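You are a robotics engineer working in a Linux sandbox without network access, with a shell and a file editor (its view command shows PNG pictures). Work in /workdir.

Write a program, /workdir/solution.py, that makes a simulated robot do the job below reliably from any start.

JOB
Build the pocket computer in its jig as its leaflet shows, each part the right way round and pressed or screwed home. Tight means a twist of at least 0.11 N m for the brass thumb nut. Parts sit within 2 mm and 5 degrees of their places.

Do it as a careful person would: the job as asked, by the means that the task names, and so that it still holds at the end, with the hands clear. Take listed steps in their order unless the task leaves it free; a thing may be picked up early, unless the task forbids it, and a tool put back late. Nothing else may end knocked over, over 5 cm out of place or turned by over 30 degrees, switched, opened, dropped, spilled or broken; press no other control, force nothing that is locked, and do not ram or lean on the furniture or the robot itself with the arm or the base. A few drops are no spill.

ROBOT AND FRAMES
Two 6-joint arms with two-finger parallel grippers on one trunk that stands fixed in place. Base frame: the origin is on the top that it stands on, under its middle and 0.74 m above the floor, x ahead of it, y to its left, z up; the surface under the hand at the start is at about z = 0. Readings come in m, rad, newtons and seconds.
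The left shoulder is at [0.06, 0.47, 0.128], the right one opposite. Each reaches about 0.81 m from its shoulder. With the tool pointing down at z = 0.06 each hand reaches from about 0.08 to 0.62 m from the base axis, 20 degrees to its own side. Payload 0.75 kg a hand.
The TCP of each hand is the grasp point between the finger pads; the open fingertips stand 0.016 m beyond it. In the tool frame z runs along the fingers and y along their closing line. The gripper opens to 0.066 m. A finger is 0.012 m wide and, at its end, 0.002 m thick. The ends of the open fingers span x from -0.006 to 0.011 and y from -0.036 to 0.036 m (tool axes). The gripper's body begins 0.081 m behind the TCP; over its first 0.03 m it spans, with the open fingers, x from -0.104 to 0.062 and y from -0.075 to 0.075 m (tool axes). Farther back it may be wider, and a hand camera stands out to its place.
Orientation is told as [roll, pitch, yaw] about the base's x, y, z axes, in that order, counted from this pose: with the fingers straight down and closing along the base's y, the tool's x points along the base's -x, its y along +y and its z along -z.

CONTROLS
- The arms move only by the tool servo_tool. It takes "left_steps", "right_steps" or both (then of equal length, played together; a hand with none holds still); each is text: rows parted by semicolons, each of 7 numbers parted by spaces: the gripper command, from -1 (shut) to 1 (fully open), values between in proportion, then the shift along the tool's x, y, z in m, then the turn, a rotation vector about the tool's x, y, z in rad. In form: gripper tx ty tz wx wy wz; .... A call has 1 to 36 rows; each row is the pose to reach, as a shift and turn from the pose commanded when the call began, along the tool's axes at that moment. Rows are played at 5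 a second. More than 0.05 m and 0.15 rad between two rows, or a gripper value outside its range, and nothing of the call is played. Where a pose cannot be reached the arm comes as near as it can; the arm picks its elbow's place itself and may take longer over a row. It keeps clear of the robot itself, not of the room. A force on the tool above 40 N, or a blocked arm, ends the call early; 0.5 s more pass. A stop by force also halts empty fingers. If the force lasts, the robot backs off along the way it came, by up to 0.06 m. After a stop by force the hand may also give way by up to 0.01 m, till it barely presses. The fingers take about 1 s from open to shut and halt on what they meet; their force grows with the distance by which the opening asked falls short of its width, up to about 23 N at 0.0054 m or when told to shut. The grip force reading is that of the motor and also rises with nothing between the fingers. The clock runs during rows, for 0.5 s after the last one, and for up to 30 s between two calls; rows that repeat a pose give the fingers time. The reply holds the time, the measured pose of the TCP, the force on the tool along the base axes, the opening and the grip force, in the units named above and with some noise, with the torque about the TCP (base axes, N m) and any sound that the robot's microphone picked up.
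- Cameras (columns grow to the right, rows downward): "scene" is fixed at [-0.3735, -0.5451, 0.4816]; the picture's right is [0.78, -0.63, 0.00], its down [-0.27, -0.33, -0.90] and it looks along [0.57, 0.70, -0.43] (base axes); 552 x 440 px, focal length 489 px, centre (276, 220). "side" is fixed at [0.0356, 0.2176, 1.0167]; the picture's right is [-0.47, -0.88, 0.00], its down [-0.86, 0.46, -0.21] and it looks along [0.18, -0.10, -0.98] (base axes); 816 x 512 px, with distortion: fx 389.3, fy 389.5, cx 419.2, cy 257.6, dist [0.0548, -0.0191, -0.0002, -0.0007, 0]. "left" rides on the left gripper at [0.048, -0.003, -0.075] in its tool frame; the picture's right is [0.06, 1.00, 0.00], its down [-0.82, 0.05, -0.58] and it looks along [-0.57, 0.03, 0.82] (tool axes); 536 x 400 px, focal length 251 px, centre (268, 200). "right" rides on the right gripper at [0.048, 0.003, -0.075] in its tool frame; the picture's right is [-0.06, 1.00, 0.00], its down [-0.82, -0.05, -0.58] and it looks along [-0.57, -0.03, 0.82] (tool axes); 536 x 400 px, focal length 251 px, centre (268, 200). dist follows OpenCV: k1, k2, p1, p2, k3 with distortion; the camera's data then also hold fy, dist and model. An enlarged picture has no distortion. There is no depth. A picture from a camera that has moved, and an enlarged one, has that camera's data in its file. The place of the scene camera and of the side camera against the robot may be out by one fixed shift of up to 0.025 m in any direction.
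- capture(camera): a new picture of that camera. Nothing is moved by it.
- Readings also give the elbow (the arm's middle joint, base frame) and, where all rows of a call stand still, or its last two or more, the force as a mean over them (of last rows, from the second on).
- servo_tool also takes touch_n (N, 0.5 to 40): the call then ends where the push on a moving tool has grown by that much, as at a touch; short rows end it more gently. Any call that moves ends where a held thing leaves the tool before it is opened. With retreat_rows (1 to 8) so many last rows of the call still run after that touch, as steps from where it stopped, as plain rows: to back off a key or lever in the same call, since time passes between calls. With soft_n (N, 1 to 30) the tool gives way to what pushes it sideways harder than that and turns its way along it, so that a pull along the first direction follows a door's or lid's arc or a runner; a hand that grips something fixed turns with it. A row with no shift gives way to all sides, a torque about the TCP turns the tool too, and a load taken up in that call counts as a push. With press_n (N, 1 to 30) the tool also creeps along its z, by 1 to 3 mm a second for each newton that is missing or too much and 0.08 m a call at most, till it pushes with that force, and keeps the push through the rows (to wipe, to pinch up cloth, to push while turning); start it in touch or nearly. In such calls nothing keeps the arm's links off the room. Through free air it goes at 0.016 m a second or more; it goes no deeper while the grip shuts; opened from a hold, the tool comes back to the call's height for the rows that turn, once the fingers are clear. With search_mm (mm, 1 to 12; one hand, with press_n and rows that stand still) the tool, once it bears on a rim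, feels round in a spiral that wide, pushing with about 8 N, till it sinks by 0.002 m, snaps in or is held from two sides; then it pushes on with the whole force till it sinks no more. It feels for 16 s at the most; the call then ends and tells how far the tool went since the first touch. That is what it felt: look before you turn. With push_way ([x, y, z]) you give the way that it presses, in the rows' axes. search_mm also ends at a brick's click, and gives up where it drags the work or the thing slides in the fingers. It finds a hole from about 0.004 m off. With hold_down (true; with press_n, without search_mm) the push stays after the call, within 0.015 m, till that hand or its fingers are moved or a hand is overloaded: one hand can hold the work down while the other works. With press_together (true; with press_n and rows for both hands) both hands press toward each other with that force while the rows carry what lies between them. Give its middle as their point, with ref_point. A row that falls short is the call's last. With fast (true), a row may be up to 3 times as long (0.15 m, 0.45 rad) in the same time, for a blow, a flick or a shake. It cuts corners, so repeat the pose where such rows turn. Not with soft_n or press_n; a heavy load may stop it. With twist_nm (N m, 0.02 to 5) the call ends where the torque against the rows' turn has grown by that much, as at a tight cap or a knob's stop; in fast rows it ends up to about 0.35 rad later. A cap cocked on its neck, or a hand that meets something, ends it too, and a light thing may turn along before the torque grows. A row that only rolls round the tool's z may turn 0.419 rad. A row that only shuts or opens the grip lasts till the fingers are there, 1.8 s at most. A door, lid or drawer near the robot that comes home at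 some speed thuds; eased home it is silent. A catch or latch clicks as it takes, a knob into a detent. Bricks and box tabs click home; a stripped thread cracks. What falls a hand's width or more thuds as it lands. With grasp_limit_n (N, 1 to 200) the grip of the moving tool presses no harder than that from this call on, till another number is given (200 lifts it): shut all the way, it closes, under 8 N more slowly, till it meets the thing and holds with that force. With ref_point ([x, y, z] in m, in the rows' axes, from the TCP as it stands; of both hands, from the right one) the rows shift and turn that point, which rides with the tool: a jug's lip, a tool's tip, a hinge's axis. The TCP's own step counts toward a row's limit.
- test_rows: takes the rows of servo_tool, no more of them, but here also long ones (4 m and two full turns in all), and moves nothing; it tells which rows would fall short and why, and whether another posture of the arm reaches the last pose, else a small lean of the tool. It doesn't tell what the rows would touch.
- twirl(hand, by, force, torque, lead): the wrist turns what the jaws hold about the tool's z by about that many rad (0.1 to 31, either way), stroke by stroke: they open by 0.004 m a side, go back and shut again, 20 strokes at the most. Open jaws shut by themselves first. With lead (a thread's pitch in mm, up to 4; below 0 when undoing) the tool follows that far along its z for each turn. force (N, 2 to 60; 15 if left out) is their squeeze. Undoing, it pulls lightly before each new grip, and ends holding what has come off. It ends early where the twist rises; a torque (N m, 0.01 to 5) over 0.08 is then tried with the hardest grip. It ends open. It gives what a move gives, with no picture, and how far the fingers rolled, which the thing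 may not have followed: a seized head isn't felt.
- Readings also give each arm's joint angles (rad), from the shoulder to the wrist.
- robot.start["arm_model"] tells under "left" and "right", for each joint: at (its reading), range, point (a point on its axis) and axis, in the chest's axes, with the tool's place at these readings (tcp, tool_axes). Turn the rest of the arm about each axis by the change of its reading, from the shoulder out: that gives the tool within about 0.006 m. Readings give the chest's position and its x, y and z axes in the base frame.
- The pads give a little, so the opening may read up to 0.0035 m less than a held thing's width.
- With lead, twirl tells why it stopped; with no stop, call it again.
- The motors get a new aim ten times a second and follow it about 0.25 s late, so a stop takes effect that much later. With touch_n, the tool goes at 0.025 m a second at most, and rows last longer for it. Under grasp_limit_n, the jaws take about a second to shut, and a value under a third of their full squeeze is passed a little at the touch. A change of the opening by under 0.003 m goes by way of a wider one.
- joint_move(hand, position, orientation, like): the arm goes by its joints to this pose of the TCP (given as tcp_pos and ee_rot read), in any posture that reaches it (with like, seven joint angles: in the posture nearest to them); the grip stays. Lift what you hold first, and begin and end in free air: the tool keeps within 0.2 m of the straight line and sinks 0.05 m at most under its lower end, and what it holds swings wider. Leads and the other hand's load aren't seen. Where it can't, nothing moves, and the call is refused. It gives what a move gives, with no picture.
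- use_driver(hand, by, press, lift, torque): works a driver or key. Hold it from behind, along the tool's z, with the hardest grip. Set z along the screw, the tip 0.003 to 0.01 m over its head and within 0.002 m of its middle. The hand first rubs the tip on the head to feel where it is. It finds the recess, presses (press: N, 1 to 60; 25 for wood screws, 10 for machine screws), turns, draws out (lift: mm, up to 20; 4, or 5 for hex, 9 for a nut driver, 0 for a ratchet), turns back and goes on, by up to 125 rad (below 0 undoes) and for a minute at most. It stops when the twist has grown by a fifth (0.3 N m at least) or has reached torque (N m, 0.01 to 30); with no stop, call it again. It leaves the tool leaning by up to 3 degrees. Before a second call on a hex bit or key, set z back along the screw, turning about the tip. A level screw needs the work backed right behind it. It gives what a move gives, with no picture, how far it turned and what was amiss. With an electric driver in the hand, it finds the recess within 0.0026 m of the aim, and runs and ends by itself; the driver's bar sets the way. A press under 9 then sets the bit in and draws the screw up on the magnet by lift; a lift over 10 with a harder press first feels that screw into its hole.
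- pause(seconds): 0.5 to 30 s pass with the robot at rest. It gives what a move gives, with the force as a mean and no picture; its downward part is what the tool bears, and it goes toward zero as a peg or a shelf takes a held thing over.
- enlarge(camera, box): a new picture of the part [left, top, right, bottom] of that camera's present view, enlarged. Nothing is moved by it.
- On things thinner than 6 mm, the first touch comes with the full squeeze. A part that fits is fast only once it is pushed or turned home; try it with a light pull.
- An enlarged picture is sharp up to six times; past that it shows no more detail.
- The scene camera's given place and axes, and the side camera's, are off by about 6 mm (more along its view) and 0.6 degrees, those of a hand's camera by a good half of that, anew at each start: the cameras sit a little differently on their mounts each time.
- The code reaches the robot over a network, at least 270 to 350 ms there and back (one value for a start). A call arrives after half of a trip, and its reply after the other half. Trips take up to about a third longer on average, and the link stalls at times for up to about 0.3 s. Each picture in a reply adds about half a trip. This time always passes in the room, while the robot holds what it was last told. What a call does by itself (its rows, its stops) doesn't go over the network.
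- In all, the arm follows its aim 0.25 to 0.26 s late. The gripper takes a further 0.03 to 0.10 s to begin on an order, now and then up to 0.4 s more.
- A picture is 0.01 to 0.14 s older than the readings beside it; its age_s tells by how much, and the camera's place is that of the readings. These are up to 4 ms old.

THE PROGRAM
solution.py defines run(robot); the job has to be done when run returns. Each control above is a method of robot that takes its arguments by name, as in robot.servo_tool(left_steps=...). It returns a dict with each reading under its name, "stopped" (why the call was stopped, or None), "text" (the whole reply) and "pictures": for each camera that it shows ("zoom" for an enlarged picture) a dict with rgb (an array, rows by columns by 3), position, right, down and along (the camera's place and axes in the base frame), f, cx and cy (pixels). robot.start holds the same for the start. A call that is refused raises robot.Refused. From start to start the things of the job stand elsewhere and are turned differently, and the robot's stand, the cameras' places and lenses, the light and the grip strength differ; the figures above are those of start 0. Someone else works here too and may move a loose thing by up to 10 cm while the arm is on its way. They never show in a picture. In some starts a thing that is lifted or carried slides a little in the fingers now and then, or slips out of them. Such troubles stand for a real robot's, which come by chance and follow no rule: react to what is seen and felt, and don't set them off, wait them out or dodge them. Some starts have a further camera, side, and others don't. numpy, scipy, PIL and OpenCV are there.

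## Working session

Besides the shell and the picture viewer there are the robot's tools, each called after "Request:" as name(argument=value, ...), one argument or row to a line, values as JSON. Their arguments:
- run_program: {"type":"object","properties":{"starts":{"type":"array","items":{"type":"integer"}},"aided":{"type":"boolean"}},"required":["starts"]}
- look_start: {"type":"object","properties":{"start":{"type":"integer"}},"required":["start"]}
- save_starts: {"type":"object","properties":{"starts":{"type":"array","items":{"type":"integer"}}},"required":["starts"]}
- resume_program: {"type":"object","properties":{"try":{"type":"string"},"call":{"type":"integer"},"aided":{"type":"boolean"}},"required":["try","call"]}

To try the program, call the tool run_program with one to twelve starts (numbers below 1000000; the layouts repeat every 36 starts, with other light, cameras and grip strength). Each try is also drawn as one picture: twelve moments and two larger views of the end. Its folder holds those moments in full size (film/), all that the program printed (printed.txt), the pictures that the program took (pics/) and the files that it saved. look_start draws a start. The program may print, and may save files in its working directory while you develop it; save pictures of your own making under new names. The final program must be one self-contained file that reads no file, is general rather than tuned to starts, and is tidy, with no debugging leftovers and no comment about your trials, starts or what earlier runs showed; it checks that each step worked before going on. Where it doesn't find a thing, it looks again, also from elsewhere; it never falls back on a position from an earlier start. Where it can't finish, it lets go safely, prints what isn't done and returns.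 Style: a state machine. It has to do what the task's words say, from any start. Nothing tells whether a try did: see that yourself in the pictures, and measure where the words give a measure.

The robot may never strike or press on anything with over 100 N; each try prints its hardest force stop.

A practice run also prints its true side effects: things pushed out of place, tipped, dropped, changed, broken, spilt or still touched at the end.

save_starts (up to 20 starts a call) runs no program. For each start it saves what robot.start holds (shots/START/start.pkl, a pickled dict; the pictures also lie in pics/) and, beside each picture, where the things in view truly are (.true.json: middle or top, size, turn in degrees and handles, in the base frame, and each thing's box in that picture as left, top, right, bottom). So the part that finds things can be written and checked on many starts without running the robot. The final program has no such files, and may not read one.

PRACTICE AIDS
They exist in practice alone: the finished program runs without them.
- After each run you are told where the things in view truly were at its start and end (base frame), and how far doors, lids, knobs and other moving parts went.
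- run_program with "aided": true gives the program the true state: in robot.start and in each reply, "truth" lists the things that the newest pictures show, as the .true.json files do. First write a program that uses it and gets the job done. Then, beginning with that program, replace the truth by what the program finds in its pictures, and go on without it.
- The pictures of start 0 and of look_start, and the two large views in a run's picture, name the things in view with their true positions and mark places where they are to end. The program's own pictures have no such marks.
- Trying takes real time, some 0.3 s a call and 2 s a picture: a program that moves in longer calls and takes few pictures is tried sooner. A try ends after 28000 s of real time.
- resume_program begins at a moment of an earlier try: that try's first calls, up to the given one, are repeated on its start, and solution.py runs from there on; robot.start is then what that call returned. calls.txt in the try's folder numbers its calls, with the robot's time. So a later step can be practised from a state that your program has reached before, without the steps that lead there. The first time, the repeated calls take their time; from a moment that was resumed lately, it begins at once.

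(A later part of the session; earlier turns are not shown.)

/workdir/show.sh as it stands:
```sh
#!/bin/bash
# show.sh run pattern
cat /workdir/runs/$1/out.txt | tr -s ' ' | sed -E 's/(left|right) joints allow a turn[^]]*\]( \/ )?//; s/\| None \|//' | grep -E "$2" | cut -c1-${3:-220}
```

View /workdir/start0/pics/000_side.png

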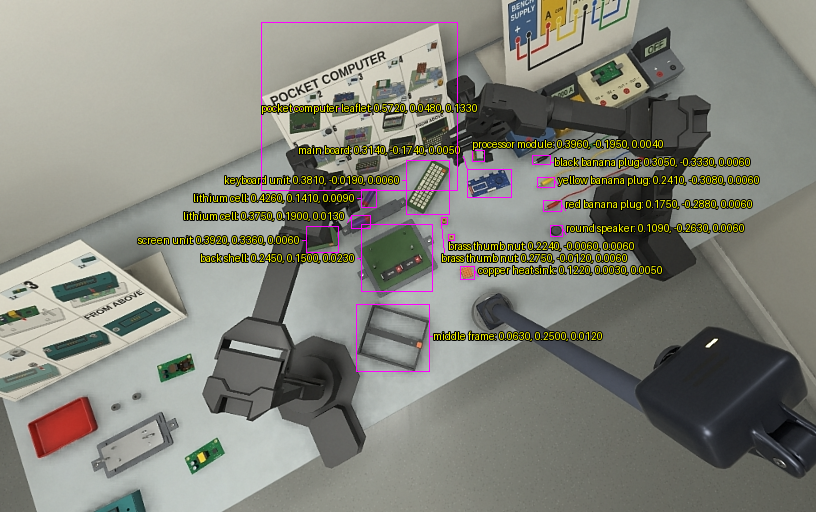

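```bash
cd /workdir; ls runs; ls runs/013*; for r in runs/013*; do echo $r; ./show.sh $(basename $r) 'seated|truth|SETBACK|plan|HEARD|Traceback' 200 | head -70; done | head -150
```

```text
003_start7
004_start7
005_start7
006_start7
007_start13
007_start26
007_start7
008_start0
008_start1
008_start14
008_start21
008_start30
008_start4
009_start0
010_start1
010_start13
011_start1
012_start13
012_start2
013_start1
013_start13
runs/013_start1:
calls.txt
ck
film
film.png
log.pkl
out.txt
ov
pics
printed.txt
solution.py

runs/013_start13:
calls.txt
ck
film
film.png
log.pkl
out.txt
ov
pics
printed.txt
solution.py
runs/013_start1
#52 plan left 0 0.00 
#79 truth [([0.246, -0.001, 0.021], -90.0, 0)] 
#81 truth [([0.246, -0.001, 0.021], -90.0, 0)] 
#86 truth [([0.246, -0.001, 0.021], -90.0, 0)] 
#86 seated 0.89 [s0.86 n501 l0.00 v0.00 f0.0] [ 0.66 0.12 -0.47 -0.08 -0.13 0.1 ] o017
#86 plan right 0 0.64 
#116 truth [([0.245, 0.062, 0.042], 22.0, 0)] 
#119 truth [([0.245, 0.062, 0.042], 22.0, 0)] 
#123 Traceback (most recent call last):
runs/013_start13
#52 plan left 0 0.00 
#66 SETBACK the left arm could not move as planned 
#70 plan left 0 0.00 
#99 truth [([0.246, 0.001, 0.021], -90.0, 0)] 
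#101 truth [] 
#106 truth [([0.246, 0.001, 0.021], -90.0, 0)] 
#106 seated 0.95 [s0.95 n417 l0.00 v0.00 f0.0] [ 0.22 0.19 -0.65 -0.03 -0.14 0. ] o023
#106 plan right 0 0.18 
#137 truth [([0.245, 0.062, 0.042], 85.0, 0)] 
#140 truth [([0.245, 0.063, 0.042], 85.0, 0)] 
#149 truth [([0.245, 0.063, 0.042], 170.0, 0)] 
#158 truth [([0.245, 0.062, 0.041], -100.0, 0)] 
#167 truth [([0.245, 0.062, 0.04], -8.0, 0)] 
#176 truth [([0.245, 0.062, 0.04], 81.0, 0)] 
#185 truth [([0.244, 0.062, 0.039], 171.0, 0)] 
#194 truth [([0.245, 0.062, 0.039], -99.0, 0)] 
#207 truth [([0.245, 0.062, 0.039], -128.0, 0)] 
#210 truth [([0.245, 0.062, 0.039], -128.0, 0)] 
#210 seated 0.79 [s0.78 n40 l0.00 v0.00 f0.0] [ 0.15 -0.51 0.4 -1.04 0.69 -0. ] o050
#210 plan right 0 0.00 
#238 truth [([0.245, 0.062, 0.039], -128.0, 0), ([0.245, -0.048, 0.042], -63.0, 0)] 
#241 truth [([0.245, 0.063, 0.039], -128.0, 0), ([0.245, -0.047, 0.042], -65.0, 0)] 
#250 truth [([0.218, 0.048, 0.04], -116.0, 1), ([0.242, -0.059, 0.043], -20.0, 1)] 
#259 truth [([0.206, 0.045, 0.04], -115.0, 1), ([0.231, -0.062, 0.043], 136.0, 1)] 
#268 truth [([0.191, 0.025, 0.04], -100.0, 2), ([0.243, -0.072, 0.043], 126.0, 2)] 
#277 truth [([0.191, 0.025, 0.04], -100.0, 2), ([0.243, -0.072, 0.043], 95.0, 2)] 
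#286 truth [([0.191, 0.025, 0.04], -100.0, 2), ([0.243, -0.072, 0.043], 74.0, 2)] 
#295 truth [([0.191, 0.025, 0.04], -100.0, 2), ([0.243, -0.072, 0.043], 28.0, 2)] 
#310 truth [([0.191, 0.025, 0.04], -100.0, 2), ([0.243, -0.072, 0.043], -1.0, 2)] 
#313 truth [([0.191, 0.025, 0.04], -100.0, 2), ([0.243, -0.072, 0.043], -1.0, 2)] 
#313 seated 0.17 [s0.05 n41 l0.00 v0.00 f0.0] [-0.01 -0.12 -0.01 0.05 -0. 0. ] o075
#313 plan left 0 0.00 
#345 truth [([0.281, 0.001, 0.037], -90.0, 1)] 
#355 truth [([0.282, 0.002, 0.036], -90.0, 2)] 
#360 truth [([0.281, 0.002, 0.035], -90.0, 3)] 
#365 truth [([0.286, -0.001, 0.032], -86.0, 25)] 
#365 seated 0.19 [s0.27 n288 l0.00 v0.00 f0.0] [ 0.98 1.33 1.2 -0.62 -3.76 5.29] o100
#365 plan right 0 0.00 
#396 truth [([0.209, 0.002, 0.049], -90.0, 2)] 
#406 truth [([0.208, 0.002, 0.049], -90.0, 2)] 
#411 truth [([0.208, -0.002, 0.049], -88.0, 2)] 
#416 truth [([0.209, -0.001, 0.048], -89.0, 10)] 
#416 seated 0.13 [s0.27 n515 l0.00 v0.00 f0.0] [-2.68 0.42 -0.21 -2.7 2.69 -1.74] o127
```

```bash
cd /workdir; ./show.sh 013_start13 '^#(1[0-9][0-9]|20[0-9]|210) ' 210 | head -130
```

```text
#100 press 8 [ 0.98 -0.71 -0.09 -0.05 -0.16 -0.06] F [ 2.1 -4.83 11.7 ] M [0.35 0.06 0.01] w 15.20  stops so far: 1, the hardest at 40 N 
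#101 held middle frame 0.72 [s0.87 n447 l0.59 v0.33 f1.0] [-0.03 -0.04 0.02 -0.13 0.05 -0.02] o021
#101 jig 0.93 214 [-0.96 1.2 0.13 0.17 0.13 0.03] o022
#101 misfit [ 0.21 0.52 -0.08 -0.33 -0.29 -0. ] 15.20 
#101 truth [] 
#102 relax [ 0.92 -1.44 0.37 -0.35 -0.15 -0.08] F [ 0.3 -1.96 -1.47] M [ 0.13 -0.01 0.08] w 15.20  stops so far: 1, the hardest at 40 N 
#103 open [ 1.01 -1.61 0.45 -0.46 -0.15 -0.08] F [ 0.97 -3.24 -1.49] M [-0.05 -0.08 0.07] w 21.10  stops so far: 1, the hardest at 40 N 
#106 truth [([0.246, 0.001, 0.021], -90.0, 0)] 
#106 seated 0.95 [s0.95 n417 l0.00 v0.00 f0.0] [ 0.22 0.19 -0.65 -0.03 -0.14 0. ] o023
#106 CHECKPOINT brass thumb nut 
#106 plan right 0 0.18 
#109 jig 0.88 627 [ 0.66 0.28 -0.36 0.11 0.2 0.07] o024
#111 follow brass thumb nut 0.78 [s0.73 n33 l0.84 v1.00 f1.0] [ 0.55 -0.88 -1.25 -0.01 0. -0. ] o025
#113 follow brass thumb nut 0.74 [s0.91 n47 l0.60 v1.00 f1.0] [ 1.42 -0.01 -2.25 -0.09 -0.51 0. ] o026
#115 follow brass thumb nut 0.59 [s0.73 n55 l0.48 v1.00 f1.0] [-0.04 -0.03 0.4 0.01 0.37 0. ] o027
#115 take miss [-0.02 1.76 -0.93 -0.06 -0.31 0.12] 
#117 follow brass thumb nut 0.57 [s0.70 n54 l0.47 v1.00 f1.0] [ 0.38 -0.26 -0.33 -0.63 -0.03 0. ] o028
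#117 take miss [ 1. -1.25 -1.48 0.36 0.05 0.37] 
#119 follow brass thumb nut 0.56 [s0.67 n55 l0.46 v1.00 f1.0] [-0.05 0.09 -0.23 0.58 -0.22 -0.01] o029
#119 take miss [ 0.38 0.23 -1.71 0.6 0.13 0.09] 
#121 follow brass thumb nut 0.55 [s0.67 n54 l0.45 v1.00 f1.0] [ 0.21 0.11 -0.35 -0.32 -0.1 -0. ] o030
#121 take miss [ 0.57 0.05 -1.84 -0.22 -0.07 0.08] 
#122 closed 13.60 32.80 
#124 held brass thumb nut 0.53 [s0.68 n47 l0.41 v0.98 f1.0] [ 0.4 -0.37 -0.36 0.14 -0.73 0. ] o031
#124 in hand [ 0.95 -0.5 -2.19 -0.08 -0.67 0.08] 
#126 held brass thumb nut 0.49 [s0.59 n46 l0.41 v0.98 f1.0] [ 0.1 0.08 0.21 0.09 -0.4 0. ] o032
#126 jig 0.80 401 [-0.15 -0.09 -0.07 -0.03 0. -0.01] o033
#126 misfit [ 0.39 0.38 33.57 -0.01 0.38 0.08] 13.60 
#128 held brass thumb nut 0.47 [s0.73 n49 l0.30 v0.99 f1.0] [-0.11 0.11 0.82 -0.02 -0.58 0. ] o034
#128 jig 0.79 339 [-0.11 -0.11 -0.01 -0.03 0.01 0.02] o035
#128 misfit [ 1.61 0.27 11.58 -0.15 -0.34 0. ] 13.60 
#130 held brass thumb nut 0.47 [s0.75 n48 l0.30 v0.99 f1.0] [-0.15 0.12 0.84 0.08 -0.41 0. ] o036
#130 jig 0.79 332 [ 0.15 -0.08 0.17 -0.01 0. -0.04] o037
#130 misfit [ 0.73 -0.64 9.54 -0.37 -0.03 0.04] 13.60 
#132 held brass thumb nut 0.49 [s0.74 n47 l0.32 v0.99 f1.0] [-0.15 0.13 0.93 0.1 -0.57 0. ] o038
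#132 jig 0.79 330 [ 0.04 -0.34 -0.05 -0.07 -0. -0. ] o039
#132 misfit [-0.29 0.04 12.55 -0.07 0.41 0.01] 13.60 
#132 hover F [ 1.9 8.5 -0.1] M [ 0.01 -0.01 -0.02] w 13.60  stops so far: 1, the hardest at 40 N 
#132 CHECKPOINT hover brass thumb nut 
#133 lower [ 1.46 -0.64 7.29 -0.27 -0.19 -0.03] F [1.93 5.24 1.89] M [-0.07 0.07 0.01] w 13.60  stops so far: 1, the hardest at 40 N 
#134 lower [ 1.11 -0.31 2.56 -0.22 -0.01 -0.04] F [2.32 5.25 2.76] M [-0.07 0.09 0.05] w 13.60  stops so far: 1, the hardest at 40 N 
#135 lower [ 1.11 -0.26 0.45 -0.1 -0.01 -0.06] F [ 0.36 -0.06 5.03] M [-0.1 0.07 0.07] w 13.60  stops so far: 1, the hardest at 40 N 
#136 lower [ 1.07 -0.26 0.43 -0.1 0.1 -0.06] F [-1.4 -4.66 6.1 ] M [-0.19 0.09 0.05] w 13.60  stops so far: 1, the hardest at 40 N 
#137 held brass thumb nut 0.47 [s0.86 n50 l0.26 v0.99 f1.0] [-0.08 0.08 0.97 -0.16 -1.4 -0. ] o040
#137 jig 0.79 369 [ 0.02 -0.22 0.22 -0.03 0.01 -0. ] o041
#137 misfit [ 2.18 -0.53 0.68 -0.2 -0.04 -0. ] 13.60 
#137 truth [([0.245, 0.062, 0.042], 85.0, 0)] 
#137 CHECKPOINT down brass thumb nut 
#137 sg 1.00 
#140 nut [s0.73 n56 l0.00 v0.00 f0.0] [ 0.05 -0.26 4.86 0.04 -0.08 0. ] o042
#140 truth [([0.245, 0.063, 0.042], 85.0, 0)] 
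#141 roll to -2.600 lag -2 F [-1.03 -0.97 1.25] M [-0.2 -0.05 -0.11] w 22.60  stops so far: 1, the hardest at 40 N 
#142 centre F [-1.76 -4.96 -0.65] M [-0.02 0. 0.01] w 22.60  stops so far: 1, the hardest at 40 N 
#143 grip 14.30 6.10 
#144 roll to -1.300 lag 10 F [-2.3 -6.83 1.28] M [-0.08 0.05 0.13] w 13.60  stops so far: 1, the hardest at 40 N 
#145 roll to 0.000 lag 12 F [-3.58 -8.69 0.97] M [-0.21 0.03 0.11] w 13.60  stops so far: 1, the hardest at 40 N 
#146 roll to 1.300 lag 13 F [-1.81 -4.53 0.53] M [ 0.11 -0.03 0.13] w 13.60  stops so far: 1, the hardest at 40 N 
#147 roll to 2.600 lag 12 F [-0.9 -1.85 0.86] M [ 0.07 -0.07 0.14] w 13.60  stops so far: 1, the hardest at 40 N 
#149 nut [s0.84 n49 l0.00 v0.00 f0.0] [ 0.02 0.6 3.81 -0.22 -0.24 -0. ] o043
#149 truth [([0.245, 0.063, 0.042], 170.0, 0)] 
#150 roll to -2.600 lag -4 F [1.3 4.11 0.48] M [ 0.07 0.01 -0.12] w 22.60  stops so far: 1, the hardest at 40 N 
#151 centre F [-0.23 -0.74 1. ] M [ 0. -0.07 0.04] w 22.60  stops so far: 1, the hardest at 40 N 
#152 grip 14.30 6.30 
#153 roll to -1.300 lag 15 F [-2.38 -7.04 -0.2 ] M [ 0.2 -0.01 0.13] w 14.30  stops so far: 1, the hardest at 40 N 
#154 roll to 0.000 lag 14 F [-3.03 -9.41 -0.16] M [ 0.18 -0.12 0.09] w 14.30  stops so far: 1, the hardest at 40 N 
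#155 roll to 1.300 lag 10 F [0.97 2.67 1.99] M [-0.17 -0.03 0.11] w 13.60  stops so far: 1, the hardest at 40 N 
#156 roll to 2.600 lag 11 F [-2.16 -8.08 0.34] M [-0.07 -0.02 0.1 ] w 13.60  stops so far: 1, the hardest at 40 N 
#158 nut [s0.80 n51 l0.00 v0.00 f0.0] [ 0.22 -0.48 3.68 0.18 0.08 0. ] o044
#158 truth [([0.245, 0.062, 0.041], -100.0, 0)] 
#159 roll to -2.600 lag 2 F [1.35 5.25 0.6 ] M [ 0. -0.11 -0.13] w 22.60  stops so far: 1, the hardest at 40 N 
#160 centre F [-3. -9.07 -0.62] M [-0.08 0.09 0. ] w 22.60  stops so far: 1, the hardest at 40 N 
#161 grip 14.30 5.80 
#162 roll to -1.300 lag 14 F [-0.86 -3.43 0.33] M [0.02 0.04 0.14] w 14.30  stops so far: 1, the hardest at 40 N 
#163 roll to 0.000 lag 9 F [-0.3 -3.56 0.25] M [0.07 0.07 0.13] w 14.30  stops so far: 1, the hardest at 40 N 
#164 roll to 1.300 lag 11 F [-0.18 0.07 -0.11] M [-0.09 -0.02 0.08] w 13.30  stops so far: 1, the hardest at 40 N 
#165 roll to 2.600 lag 14 F [ 2.17 6.26 -0.22] M [-0.06 -0.04 0.16] w 13.30  stops so far: 1, the hardest at 40 N 
#167 nut [s0.81 n54 l0.00 v0.00 f0.0] [ 0.32 -0.17 3.84 0.07 0.18 0. ] o045
#167 truth [([0.245, 0.062, 0.04], -8.0, 0)] 
#168 roll to -2.600 lag -2 F [0.82 2.58 0.43] M [-0.07 0.05 -0.13] w 23.20  stops so far: 1, the hardest at 40 N 
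#169 centre F [-0.62 -2.37 -0.36] M [0.08 0.03 0.02] w 23.20  stops so far: 1, the hardest at 40 N 
#170 grip 14.60 3.50 
#171 roll to -1.300 lag 6 F [1.58 4.51 0.99] M [-0.07 -0.04 0.11] w 13.60  stops so far: 1, the hardest at 40 N 
#172 roll to 0.000 lag 13 F [-0.71 -2.79 -0.01] M [0.11 0. 0.11] w 13.60  stops so far: 1, the hardest at 40 N 
#173 roll to 1.300 lag 18 F [-2.51 -8.48 0.11] M [ 0.12 -0.15 0.15] w 13.60  stops so far: 1, the hardest at 40 N 
#174 roll to 2.600 lag 14 F [3.53 9.51 1.58] M [-0.11 -0.11 0.13] w 13.60  stops so far: 1, the hardest at 40 N 
#176 nut [s0.83 n53 l0.00 v0.00 f0.0] [ 0.13 -0. 2.61 0. 0.07 -0. ] o046
#176 truth [([0.245, 0.062, 0.04], 81.0, 0)] 
#177 roll to -2.600 lag -2 F [1.66 4.69 2.11] M [-0.05 0.05 -0.13] w 22.60  stops so far: 1, the hardest at 40 N 
#178 centre F [1.84 5.38 0.48] M [ 0.06 -0.11 0.04] w 22.60  stops so far: 1, the hardest at 40 N 
#179 grip 14.30 6.70 
#180 roll to -1.300 lag 12 F [-1.23 -3.87 0.18] M [ 0.12 -0.06 0.14] w 14.30  stops so far: 1, the hardest at 40 N 
#181 roll to 0.000 lag 14 F [-0.95 -3.45 0.09] M [ 0.2 -0.13 0.11] w 14.30  stops so far: 1, the hardest at 40 N 
#182 roll to 1.300 lag 17 F [-1.85 -6.03 0.2 ] M [ 0.13 -0.14 0.12] w 13.60  stops so far: 1, the hardest at 40 N 
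#183 roll to 2.600 lag 18 F [-2.15 -6.78 0.41] M [ 0.17 -0.06 0.17] w 13.60  stops so far: 1, the hardest at 40 N 
#185 nut [s0.81 n54 l0.00 v0.00 f0.0] [ 0.31 -0.49 2.5 0.19 0.28 0. ] o047
#185 truth [([0.244, 0.062, 0.039], 171.0, 0)] 
#186 roll to -2.600 lag 0 F [-0.25 -0.94 0.63] M [-0.06 0.06 -0.12] w 23.60  stops so far: 1, the hardest at 40 N 
#187 centre F [ -4.58 -14.87 -0.93] M [ 0.05 -0.07 0.01] w 23.60  stops so far: 1, the hardest at 40 N 
#188 grip 14.30 3.80 
#189 roll to -1.300 lag 16 F [-1.75 -7.65 -0.87] M [ 0.06 -0.09 0.15] w 13.30  stops so far: 1, the hardest at 40 N 
#190 roll to 0.000 lag 18 F [-2.73 -8.06 0.25] M [ 0.07 -0.12 0.13] w 13.30  stops so far: 1, the hardest at 40 N 
#191 roll to 1.300 lag 10 F [-1.15 -3.17 0.93] M [0.11 0.04 0.12] w 13.30  stops so far: 1, the hardest at 40 N 
#192 roll to 2.600 lag 9 F [ 3.76 10.96 2.53] M [-0.11 -0.07 0.13] w 13.30  stops so far: 1, the hardest at 40 N 
#194 nut [s0.80 n51 l0.00 v0.00 f0.0] [-0.06 0.04 1.57 0.04 -0.05 0. ] o048
#194 truth [([0.245, 0.062, 0.039], -99.0, 0)] 
#195 roll to -2.000 lag -2 F [2.43 7.05 1.41] M [ 0.06 0.02 -0.13] w 23.20  stops so far: 1, the hardest at 40 N 
#196 grip 13.00 33.10 
#197 roll to -1.980 lag 14 F [ 4.65 13.4 4.08] M [-0.22 0.11 0.14] w 13.00  stops so far: 1, the hardest at 40 N 
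#198 roll to -1.960 lag 16 F [-0.25 -1.14 0.06] M [ 0.1 -0.16 0.09] w 13.00  stops so far: 1, the hardest at 40 N 
#199 roll to -1.940 lag 11 F [1.8 5.72 1.61] M [-0.17 0.07 0.08] w 13.00  stops so far: 1, the hardest at 40 N 
#200 roll to -1.920 lag 12 F [2.21 6.79 1.75] M [-0.17 0.1 0.09] w 13.00  stops so far: 1, the hardest at 40 N 
#201 roll to -1.900 lag 11 F [-0.17 -0.29 0.43] M [0.01 0.04 0.11] w 13.00  stops so far: 1, the hardest at 40 N 
#202 roll to -1.850 lag 12 F [ 1.44 3.81 -0.37] M [0. 0.09 0.13] w 13.00  stops so far: 1, the hardest at 40 N 
#203 roll to -1.800 lag 15 F [1.33 3.35 0.07] M [-0.01 0.08 0.12] w 13.00  stops so far: 1, the hardest at 40 N 
#204 roll to -1.700 lag 12 F [-2.74 -8.95 -0.14] M [ 0.21 -0.17 0.13] w 13.00  stops so far: 1, the hardest at 40 N 
#205 roll to -1.500 lag 12 F [ -4.01 -12.77 -0.06] M [ 0.17 -0.15 0.11] w 13.00  stops so far: 1, the hardest at 40 N 
#207 nut [s0.68 n53 l0.00 v0.00 f0.0] [ 0.34 -0.85 2.91 0.44 0.04 -0. ] o049
#207 truth [([0.245, 0.062, 0.039], -128.0, 0)] 
#210 truth [([0.245, 0.062, 0.039], -128.0, 0)] 
#210 seated 0.79 [s0.78 n40 l0.00 v0.00 f0.0] [ 0.15 -0.51 0.4 -1.04 0.69 -0. ] o050
#210 CHECKPOINT brass thumb nut 
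#210 plan right 0 0.00 
```

```bash
cd /workdir; ls runs/012_start13 runs/012_start13/ov | head -30; ./show.sh 012_start13 '.' 200 | tail -75
```

```text
runs/012_start13:
calls.txt
ck
film
film.png
log.pkl
out.txt
ov
pics
printed.txt
solution.py

runs/012_start13/ov:
001.jpg
002.jpg
003.jpg
004.jpg
005.jpg
006.jpg
007.jpg
008.jpg
009.jpg
010.jpg
011.jpg
012.jpg
013.jpg
014.jpg
015.jpg
016.jpg
017.jpg
#462 lower [ 0.38 0.56 2.42 0.52 0.53 -0.01] F [ 2.23 -4.56 10.63] M [ 0.41 -0.16 0.04] w 54.60   
#463 held screen unit 0.85 [s0.85 n356 l0.85 v0.56 f1.0] [-0.18 -0.06 0.15 -0.26 0.18 -0.01] o227
#463 jig 0.66 172 [ 0.1 0.29 -0.29 0.16 0.2 -0.22] o228
#463 misfit [-1.12 1.79 3. 0.05 0.42 0.27] 54.60 
#463 CHECKPOINT down screen unit 
#464 press 8 [0.11 0.52 2.76 0.21 0.4 0.19] F [-2.75 2.69 9.18] M [ 0.22 -0.19 0.13] w 54.60   
#465 press 13 [0.21 0.72 2.56 0.21 0.4 0.19] F [-4.31 6.31 14.06] M [-0.07 -0.33 0.12] w 54.60   
#466 press 19 [0.33 0.75 2.2 0.2 0.63 0.1 ] F [-3.74 5.53 19.58] M [-0.01 -0.22 0.04] w 54.60   
#467 press 26 [0.42 0.83 2.03 0.37 0.69 0.1 ] F [-1.03 1.63 25.99] M [-0.05 -0.16 0.01] w 54.60   
#468 held screen unit 0.85 [s0.89 n390 l0.81 v0.56 f1.0] [ 0.14 0.35 -0.07 0.27 -0.45 -0.11] o229
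#468 jig 0.70 170 [ 0.13 0.22 -0.2 0.41 0.28 -0.31] o230
#468 misfit [-0.93 2.72 1.87 0.16 -0.13 0.3 ] 54.60 
#469 relax [ 1.03 2.19 3.51 0.35 -0.09 0.25] F [-4.67 7.49 -0.92] M [-0.04 0.04 0.1 ] w 54.60   
#470 pull [ 1.48 2.5 5. 0.42 -0.2 0.2 ] F [ 0.4 -0.74 -5.37] M [-0.12 -0.02 0.06] w 54.60   
#471 held screen unit 0.87 [s0.94 n394 l0.80 v0.56 f1.0] [ 0.11 -0.17 0.27 0.61 0.18 0.18] o231
#471 jig 0.68 185 [ 0.29 -0.23 0.18 0.05 0.19 -0.18] o232
#471 misfit [ 0.33 4.16 5.27 0.93 -0.28 0.64] 54.60 
#472 again [0.25 3.45 2.3 0.79 0.08 0.57] F [-4.26 6.16 1.91] M [-0.07 -0.11 0.13] w 54.60   
#473 again [0.35 3.54 2.2 0.79 0.08 0.57] F [ 0.57 -1.41 6.95] M [0.36 0.13 0.01] w 54.60   
#475 open [0.9 4.27 2.75 1.14 0.04 0.52] F [ 1.8 -3.6 -0.46] M [0.05 0.08 0.01] w 60.50   
#478 seated 0.58 [s0.93 n282 l0.00 v0.00 f0.0] [-0.5 3.66 0.5 -0.18 0.01 0.61] o233
#478 CHECKPOINT keyboard unit 
#478 plan right 0 0.00 
#481 follow keyboard unit 0.88 [s0.84 n403 l0.92 v0.70 f1.0] [ 1.05 -1.22 1.31 0.46 0.66 0. ] o234
#483 follow keyboard unit 0.87 [s0.87 n818 l0.87 v0.57 f1.0] [ 0.24 -0.26 0.29 0.27 -0.24 0.06] o235
#485 follow keyboard unit 0.87 [s0.88 n1055 l0.85 v0.50 f1.0] [ 0.06 0.05 0.34 -0.09 0.02 0.01] o236
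#485 take miss [-1.67 0.59 0.36 0.1 -0.08 -0.03] 
#487 follow keyboard unit 0.86 [s0.87 n1008 l0.85 v0.56 f1.0] [-0.01 -0.34 -0.27 0. 0.01 -0.01] o237
#487 take miss [ 1.03 0.04 -1.64 0.17 0.8 -0.34] 
#489 follow keyboard unit 0.87 [s0.87 n1053 l0.86 v0.53 f1.0] [ 0.04 0.32 0.01 0.01 -0. 0.01] o238
#489 take miss [ 0.05 0.18 -1.25 0.15 0.54 -0.03] 
#491 follow keyboard unit 0.87 [s0.89 n1015 l0.86 v0.52 f1.0] [ 0.12 0. 0.04 0.03 -0.02 -0. ] o239
#491 take miss [-0.5 0.02 1.25 0.29 0.31 -0.07] 
#492 closed 54.60 32.80 
#494 held keyboard unit 0.86 [s0.89 n1017 l0.84 v0.52 f1.0] [ 0.07 -0.28 -0.07 -0.15 -0.09 -0.04] o240
#496 held keyboard unit 0.83 [s0.85 n1011 l0.81 v0.52 f1.0] [0.01 0.02 0.01 0.04 0.03 0.01] o241
#496 jig 0.24 131 [ 0.79 2.41 5.74 0.61 -0.06 -0.11] o242
#496 misfit [ 1.51 -1.63 38.01 -0.27 -0.44 -0.1 ] 54.60 
#498 held keyboard unit 0.84 [s0.86 n1006 l0.82 v0.52 f1.0] [-0. 0. -0. -0.01 -0. 0.01] o243
#498 jig 0.23 108 [-0.08 -0.21 -0.15 -0. 0.05 -0.06] o244
#498 misfit [ 2.2 -1.05 11.07 0.1 0.02 0.21] 54.60 
#500 held keyboard unit 0.84 [s0.85 n1018 l0.82 v0.52 f1.0] [ 0.01 -0. -0.01 0. -0.02 0.01] o245
#500 jig 0.25 104 [-0.06 -0.22 -0.13 -0.01 0.05 -0.08] o246
#500 misfit [ 0.59 0.6 8.67 0.47 0.3 -0.04] 54.60 
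#502 held keyboard unit 0.84 [s0.85 n1008 l0.82 v0.52 f1.0] [-0. 0. -0. -0.01 0. 0. ] o247
#502 jig 0.23 99 [-0.05 -0.04 -0.07 -0. 0.03 -0.04] o248
#502 misfit [0.37 0.57 7.27 0.41 0.2 0.17] 54.60 
#504 held keyboard unit 0.84 [s0.86 n1025 l0.82 v0.52 f1.0] [-0. 0.01 0.01 0.02 0.01 0.01] o249
#504 jig 0.26 101 [-0.01 -0.3 -0.12 -0. 0.01 -0.03] o250
#504 misfit [-0.45 0.25 7.42 0.47 0.51 0.17] 54.60 
#504 hover F [ 3. 8.6 -1.5] M [-0.07 0.07 0.05] w 54.60   
#504 CHECKPOINT hover keyboard unit 
#505 lower [ 0.08 0.1 3.96 0.32 -0.02 -0.2 ] F [-0.3 -1.92 1.16] M [0.11 0. 0.02] w 54.60   
#506 lower [ 0.84 -0.12 1.07 0.27 -0.19 -0.2 ] F [-1.58 -4.88 1.52] M [ 0.13 0.09 -0.1 ] w 54.60   
#507 lower [ 0.54 0.1 0.77 0.32 -0.19 -0.14] F [-0.25 -1.7 5.66] M [-0.08 -0.02 -0.05] w 54.60   
#508 held keyboard unit 0.84 [s0.86 n1007 l0.81 v0.52 f1.0] [ 0. -0.02 -0. -0.02 0.02 -0.02] o251
#508 jig 0.27 90 [-0.02 -0.05 -0.03 0. 0.01 -0.02] o252
#508 misfit [ 1.61 -0.21 1.2 0.26 -0.27 -0.14] 54.60 
#508 CHECKPOINT down keyboard unit 
#509 press 8 [ 0.32 0.08 0.66 0.3 -0.11 -0.16] F [-0.82 -2.33 8.71] M [ 0.2 -0.17 0.01] w 54.60   
#510 press 13 [ 0.25 0.24 0.45 0.42 -0.17 -0.16] F [ 0.55 1.77 15.78] M [-0.02 0.08 0.03] w 54.60   
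#511 press 19 [ 0.25 0.24 0.35 0.42 -0.17 -0.16] F [-0.39 -2.62 19.46] M [0.15 0.25 0.08] w 54.60   
#512 press 26 [ 0.15 0.14 0.25 0.42 -0.17 -0.16] F [-1.18 -4.67 24.98] M [ 0.12 -0.02 0.04] w 54.60   
#513 held keyboard unit 0.83 [s0.84 n1014 l0.82 v0.51 f1.0] [-0.01 0.01 0. -0.03 0.09 0.02] o253
#513 jig 0.25 89 [ 0.01 -0.3 -0.1 -0. 0.01 -0.03] o254
#513 misfit [ 1.29 -0.35 0.8 0.31 -0.18 -0.11] 54.60 
#514 relax [ 0.18 0.37 0.66 0.45 -0.19 -0.15] F [2.32 7.56 1.05] M [-0.05 0.06 -0.02] w 54.60   
#515 pull [-0.16 0.16 4.04 0.44 0.21 -0.15] F [ 0.76 3.77 -4.67] M [-0.09 -0.04 -0.01] w 54.60   
#516 held keyboard unit 0.84 [s0.86 n1022 l0.82 v0.51 f1.0] [-0. -0. -0.01 0.01 0.02 -0.01] o255
#516 jig 0.23 95 [ 0.01 0.25 0.09 0. 0.01 -0.05] o256
#516 misfit [ 0.92 -0.04 4.34 0.45 0.11 -0.13] 54.60 
#517 again [ 0.82 -0.2 1.74 0.52 -0.01 -0.16] F [0.57 1.62 2.45] M [-0.1 -0.02 0.05] w 54.60   
#518 again [ 0.72 -0.39 0.84 0.52 -0.01 -0.17] F [ 0.32 -0.61 3.98] M [0.01 0.08 0.07] w 54.60   
#520 open [ 0.82 -0.59 1.14 0.52 -0.01 -0.17] F [ 1.08 1.55 -1.23] M [ 0.02 -0.01 0.09] w 61.40   
#523 seated 0.41 [s0.82 n523 l0.00 v0.00 f0.0] [ 2.09 -0.72 0.11 0.84 0.09 -0.02] o257
```

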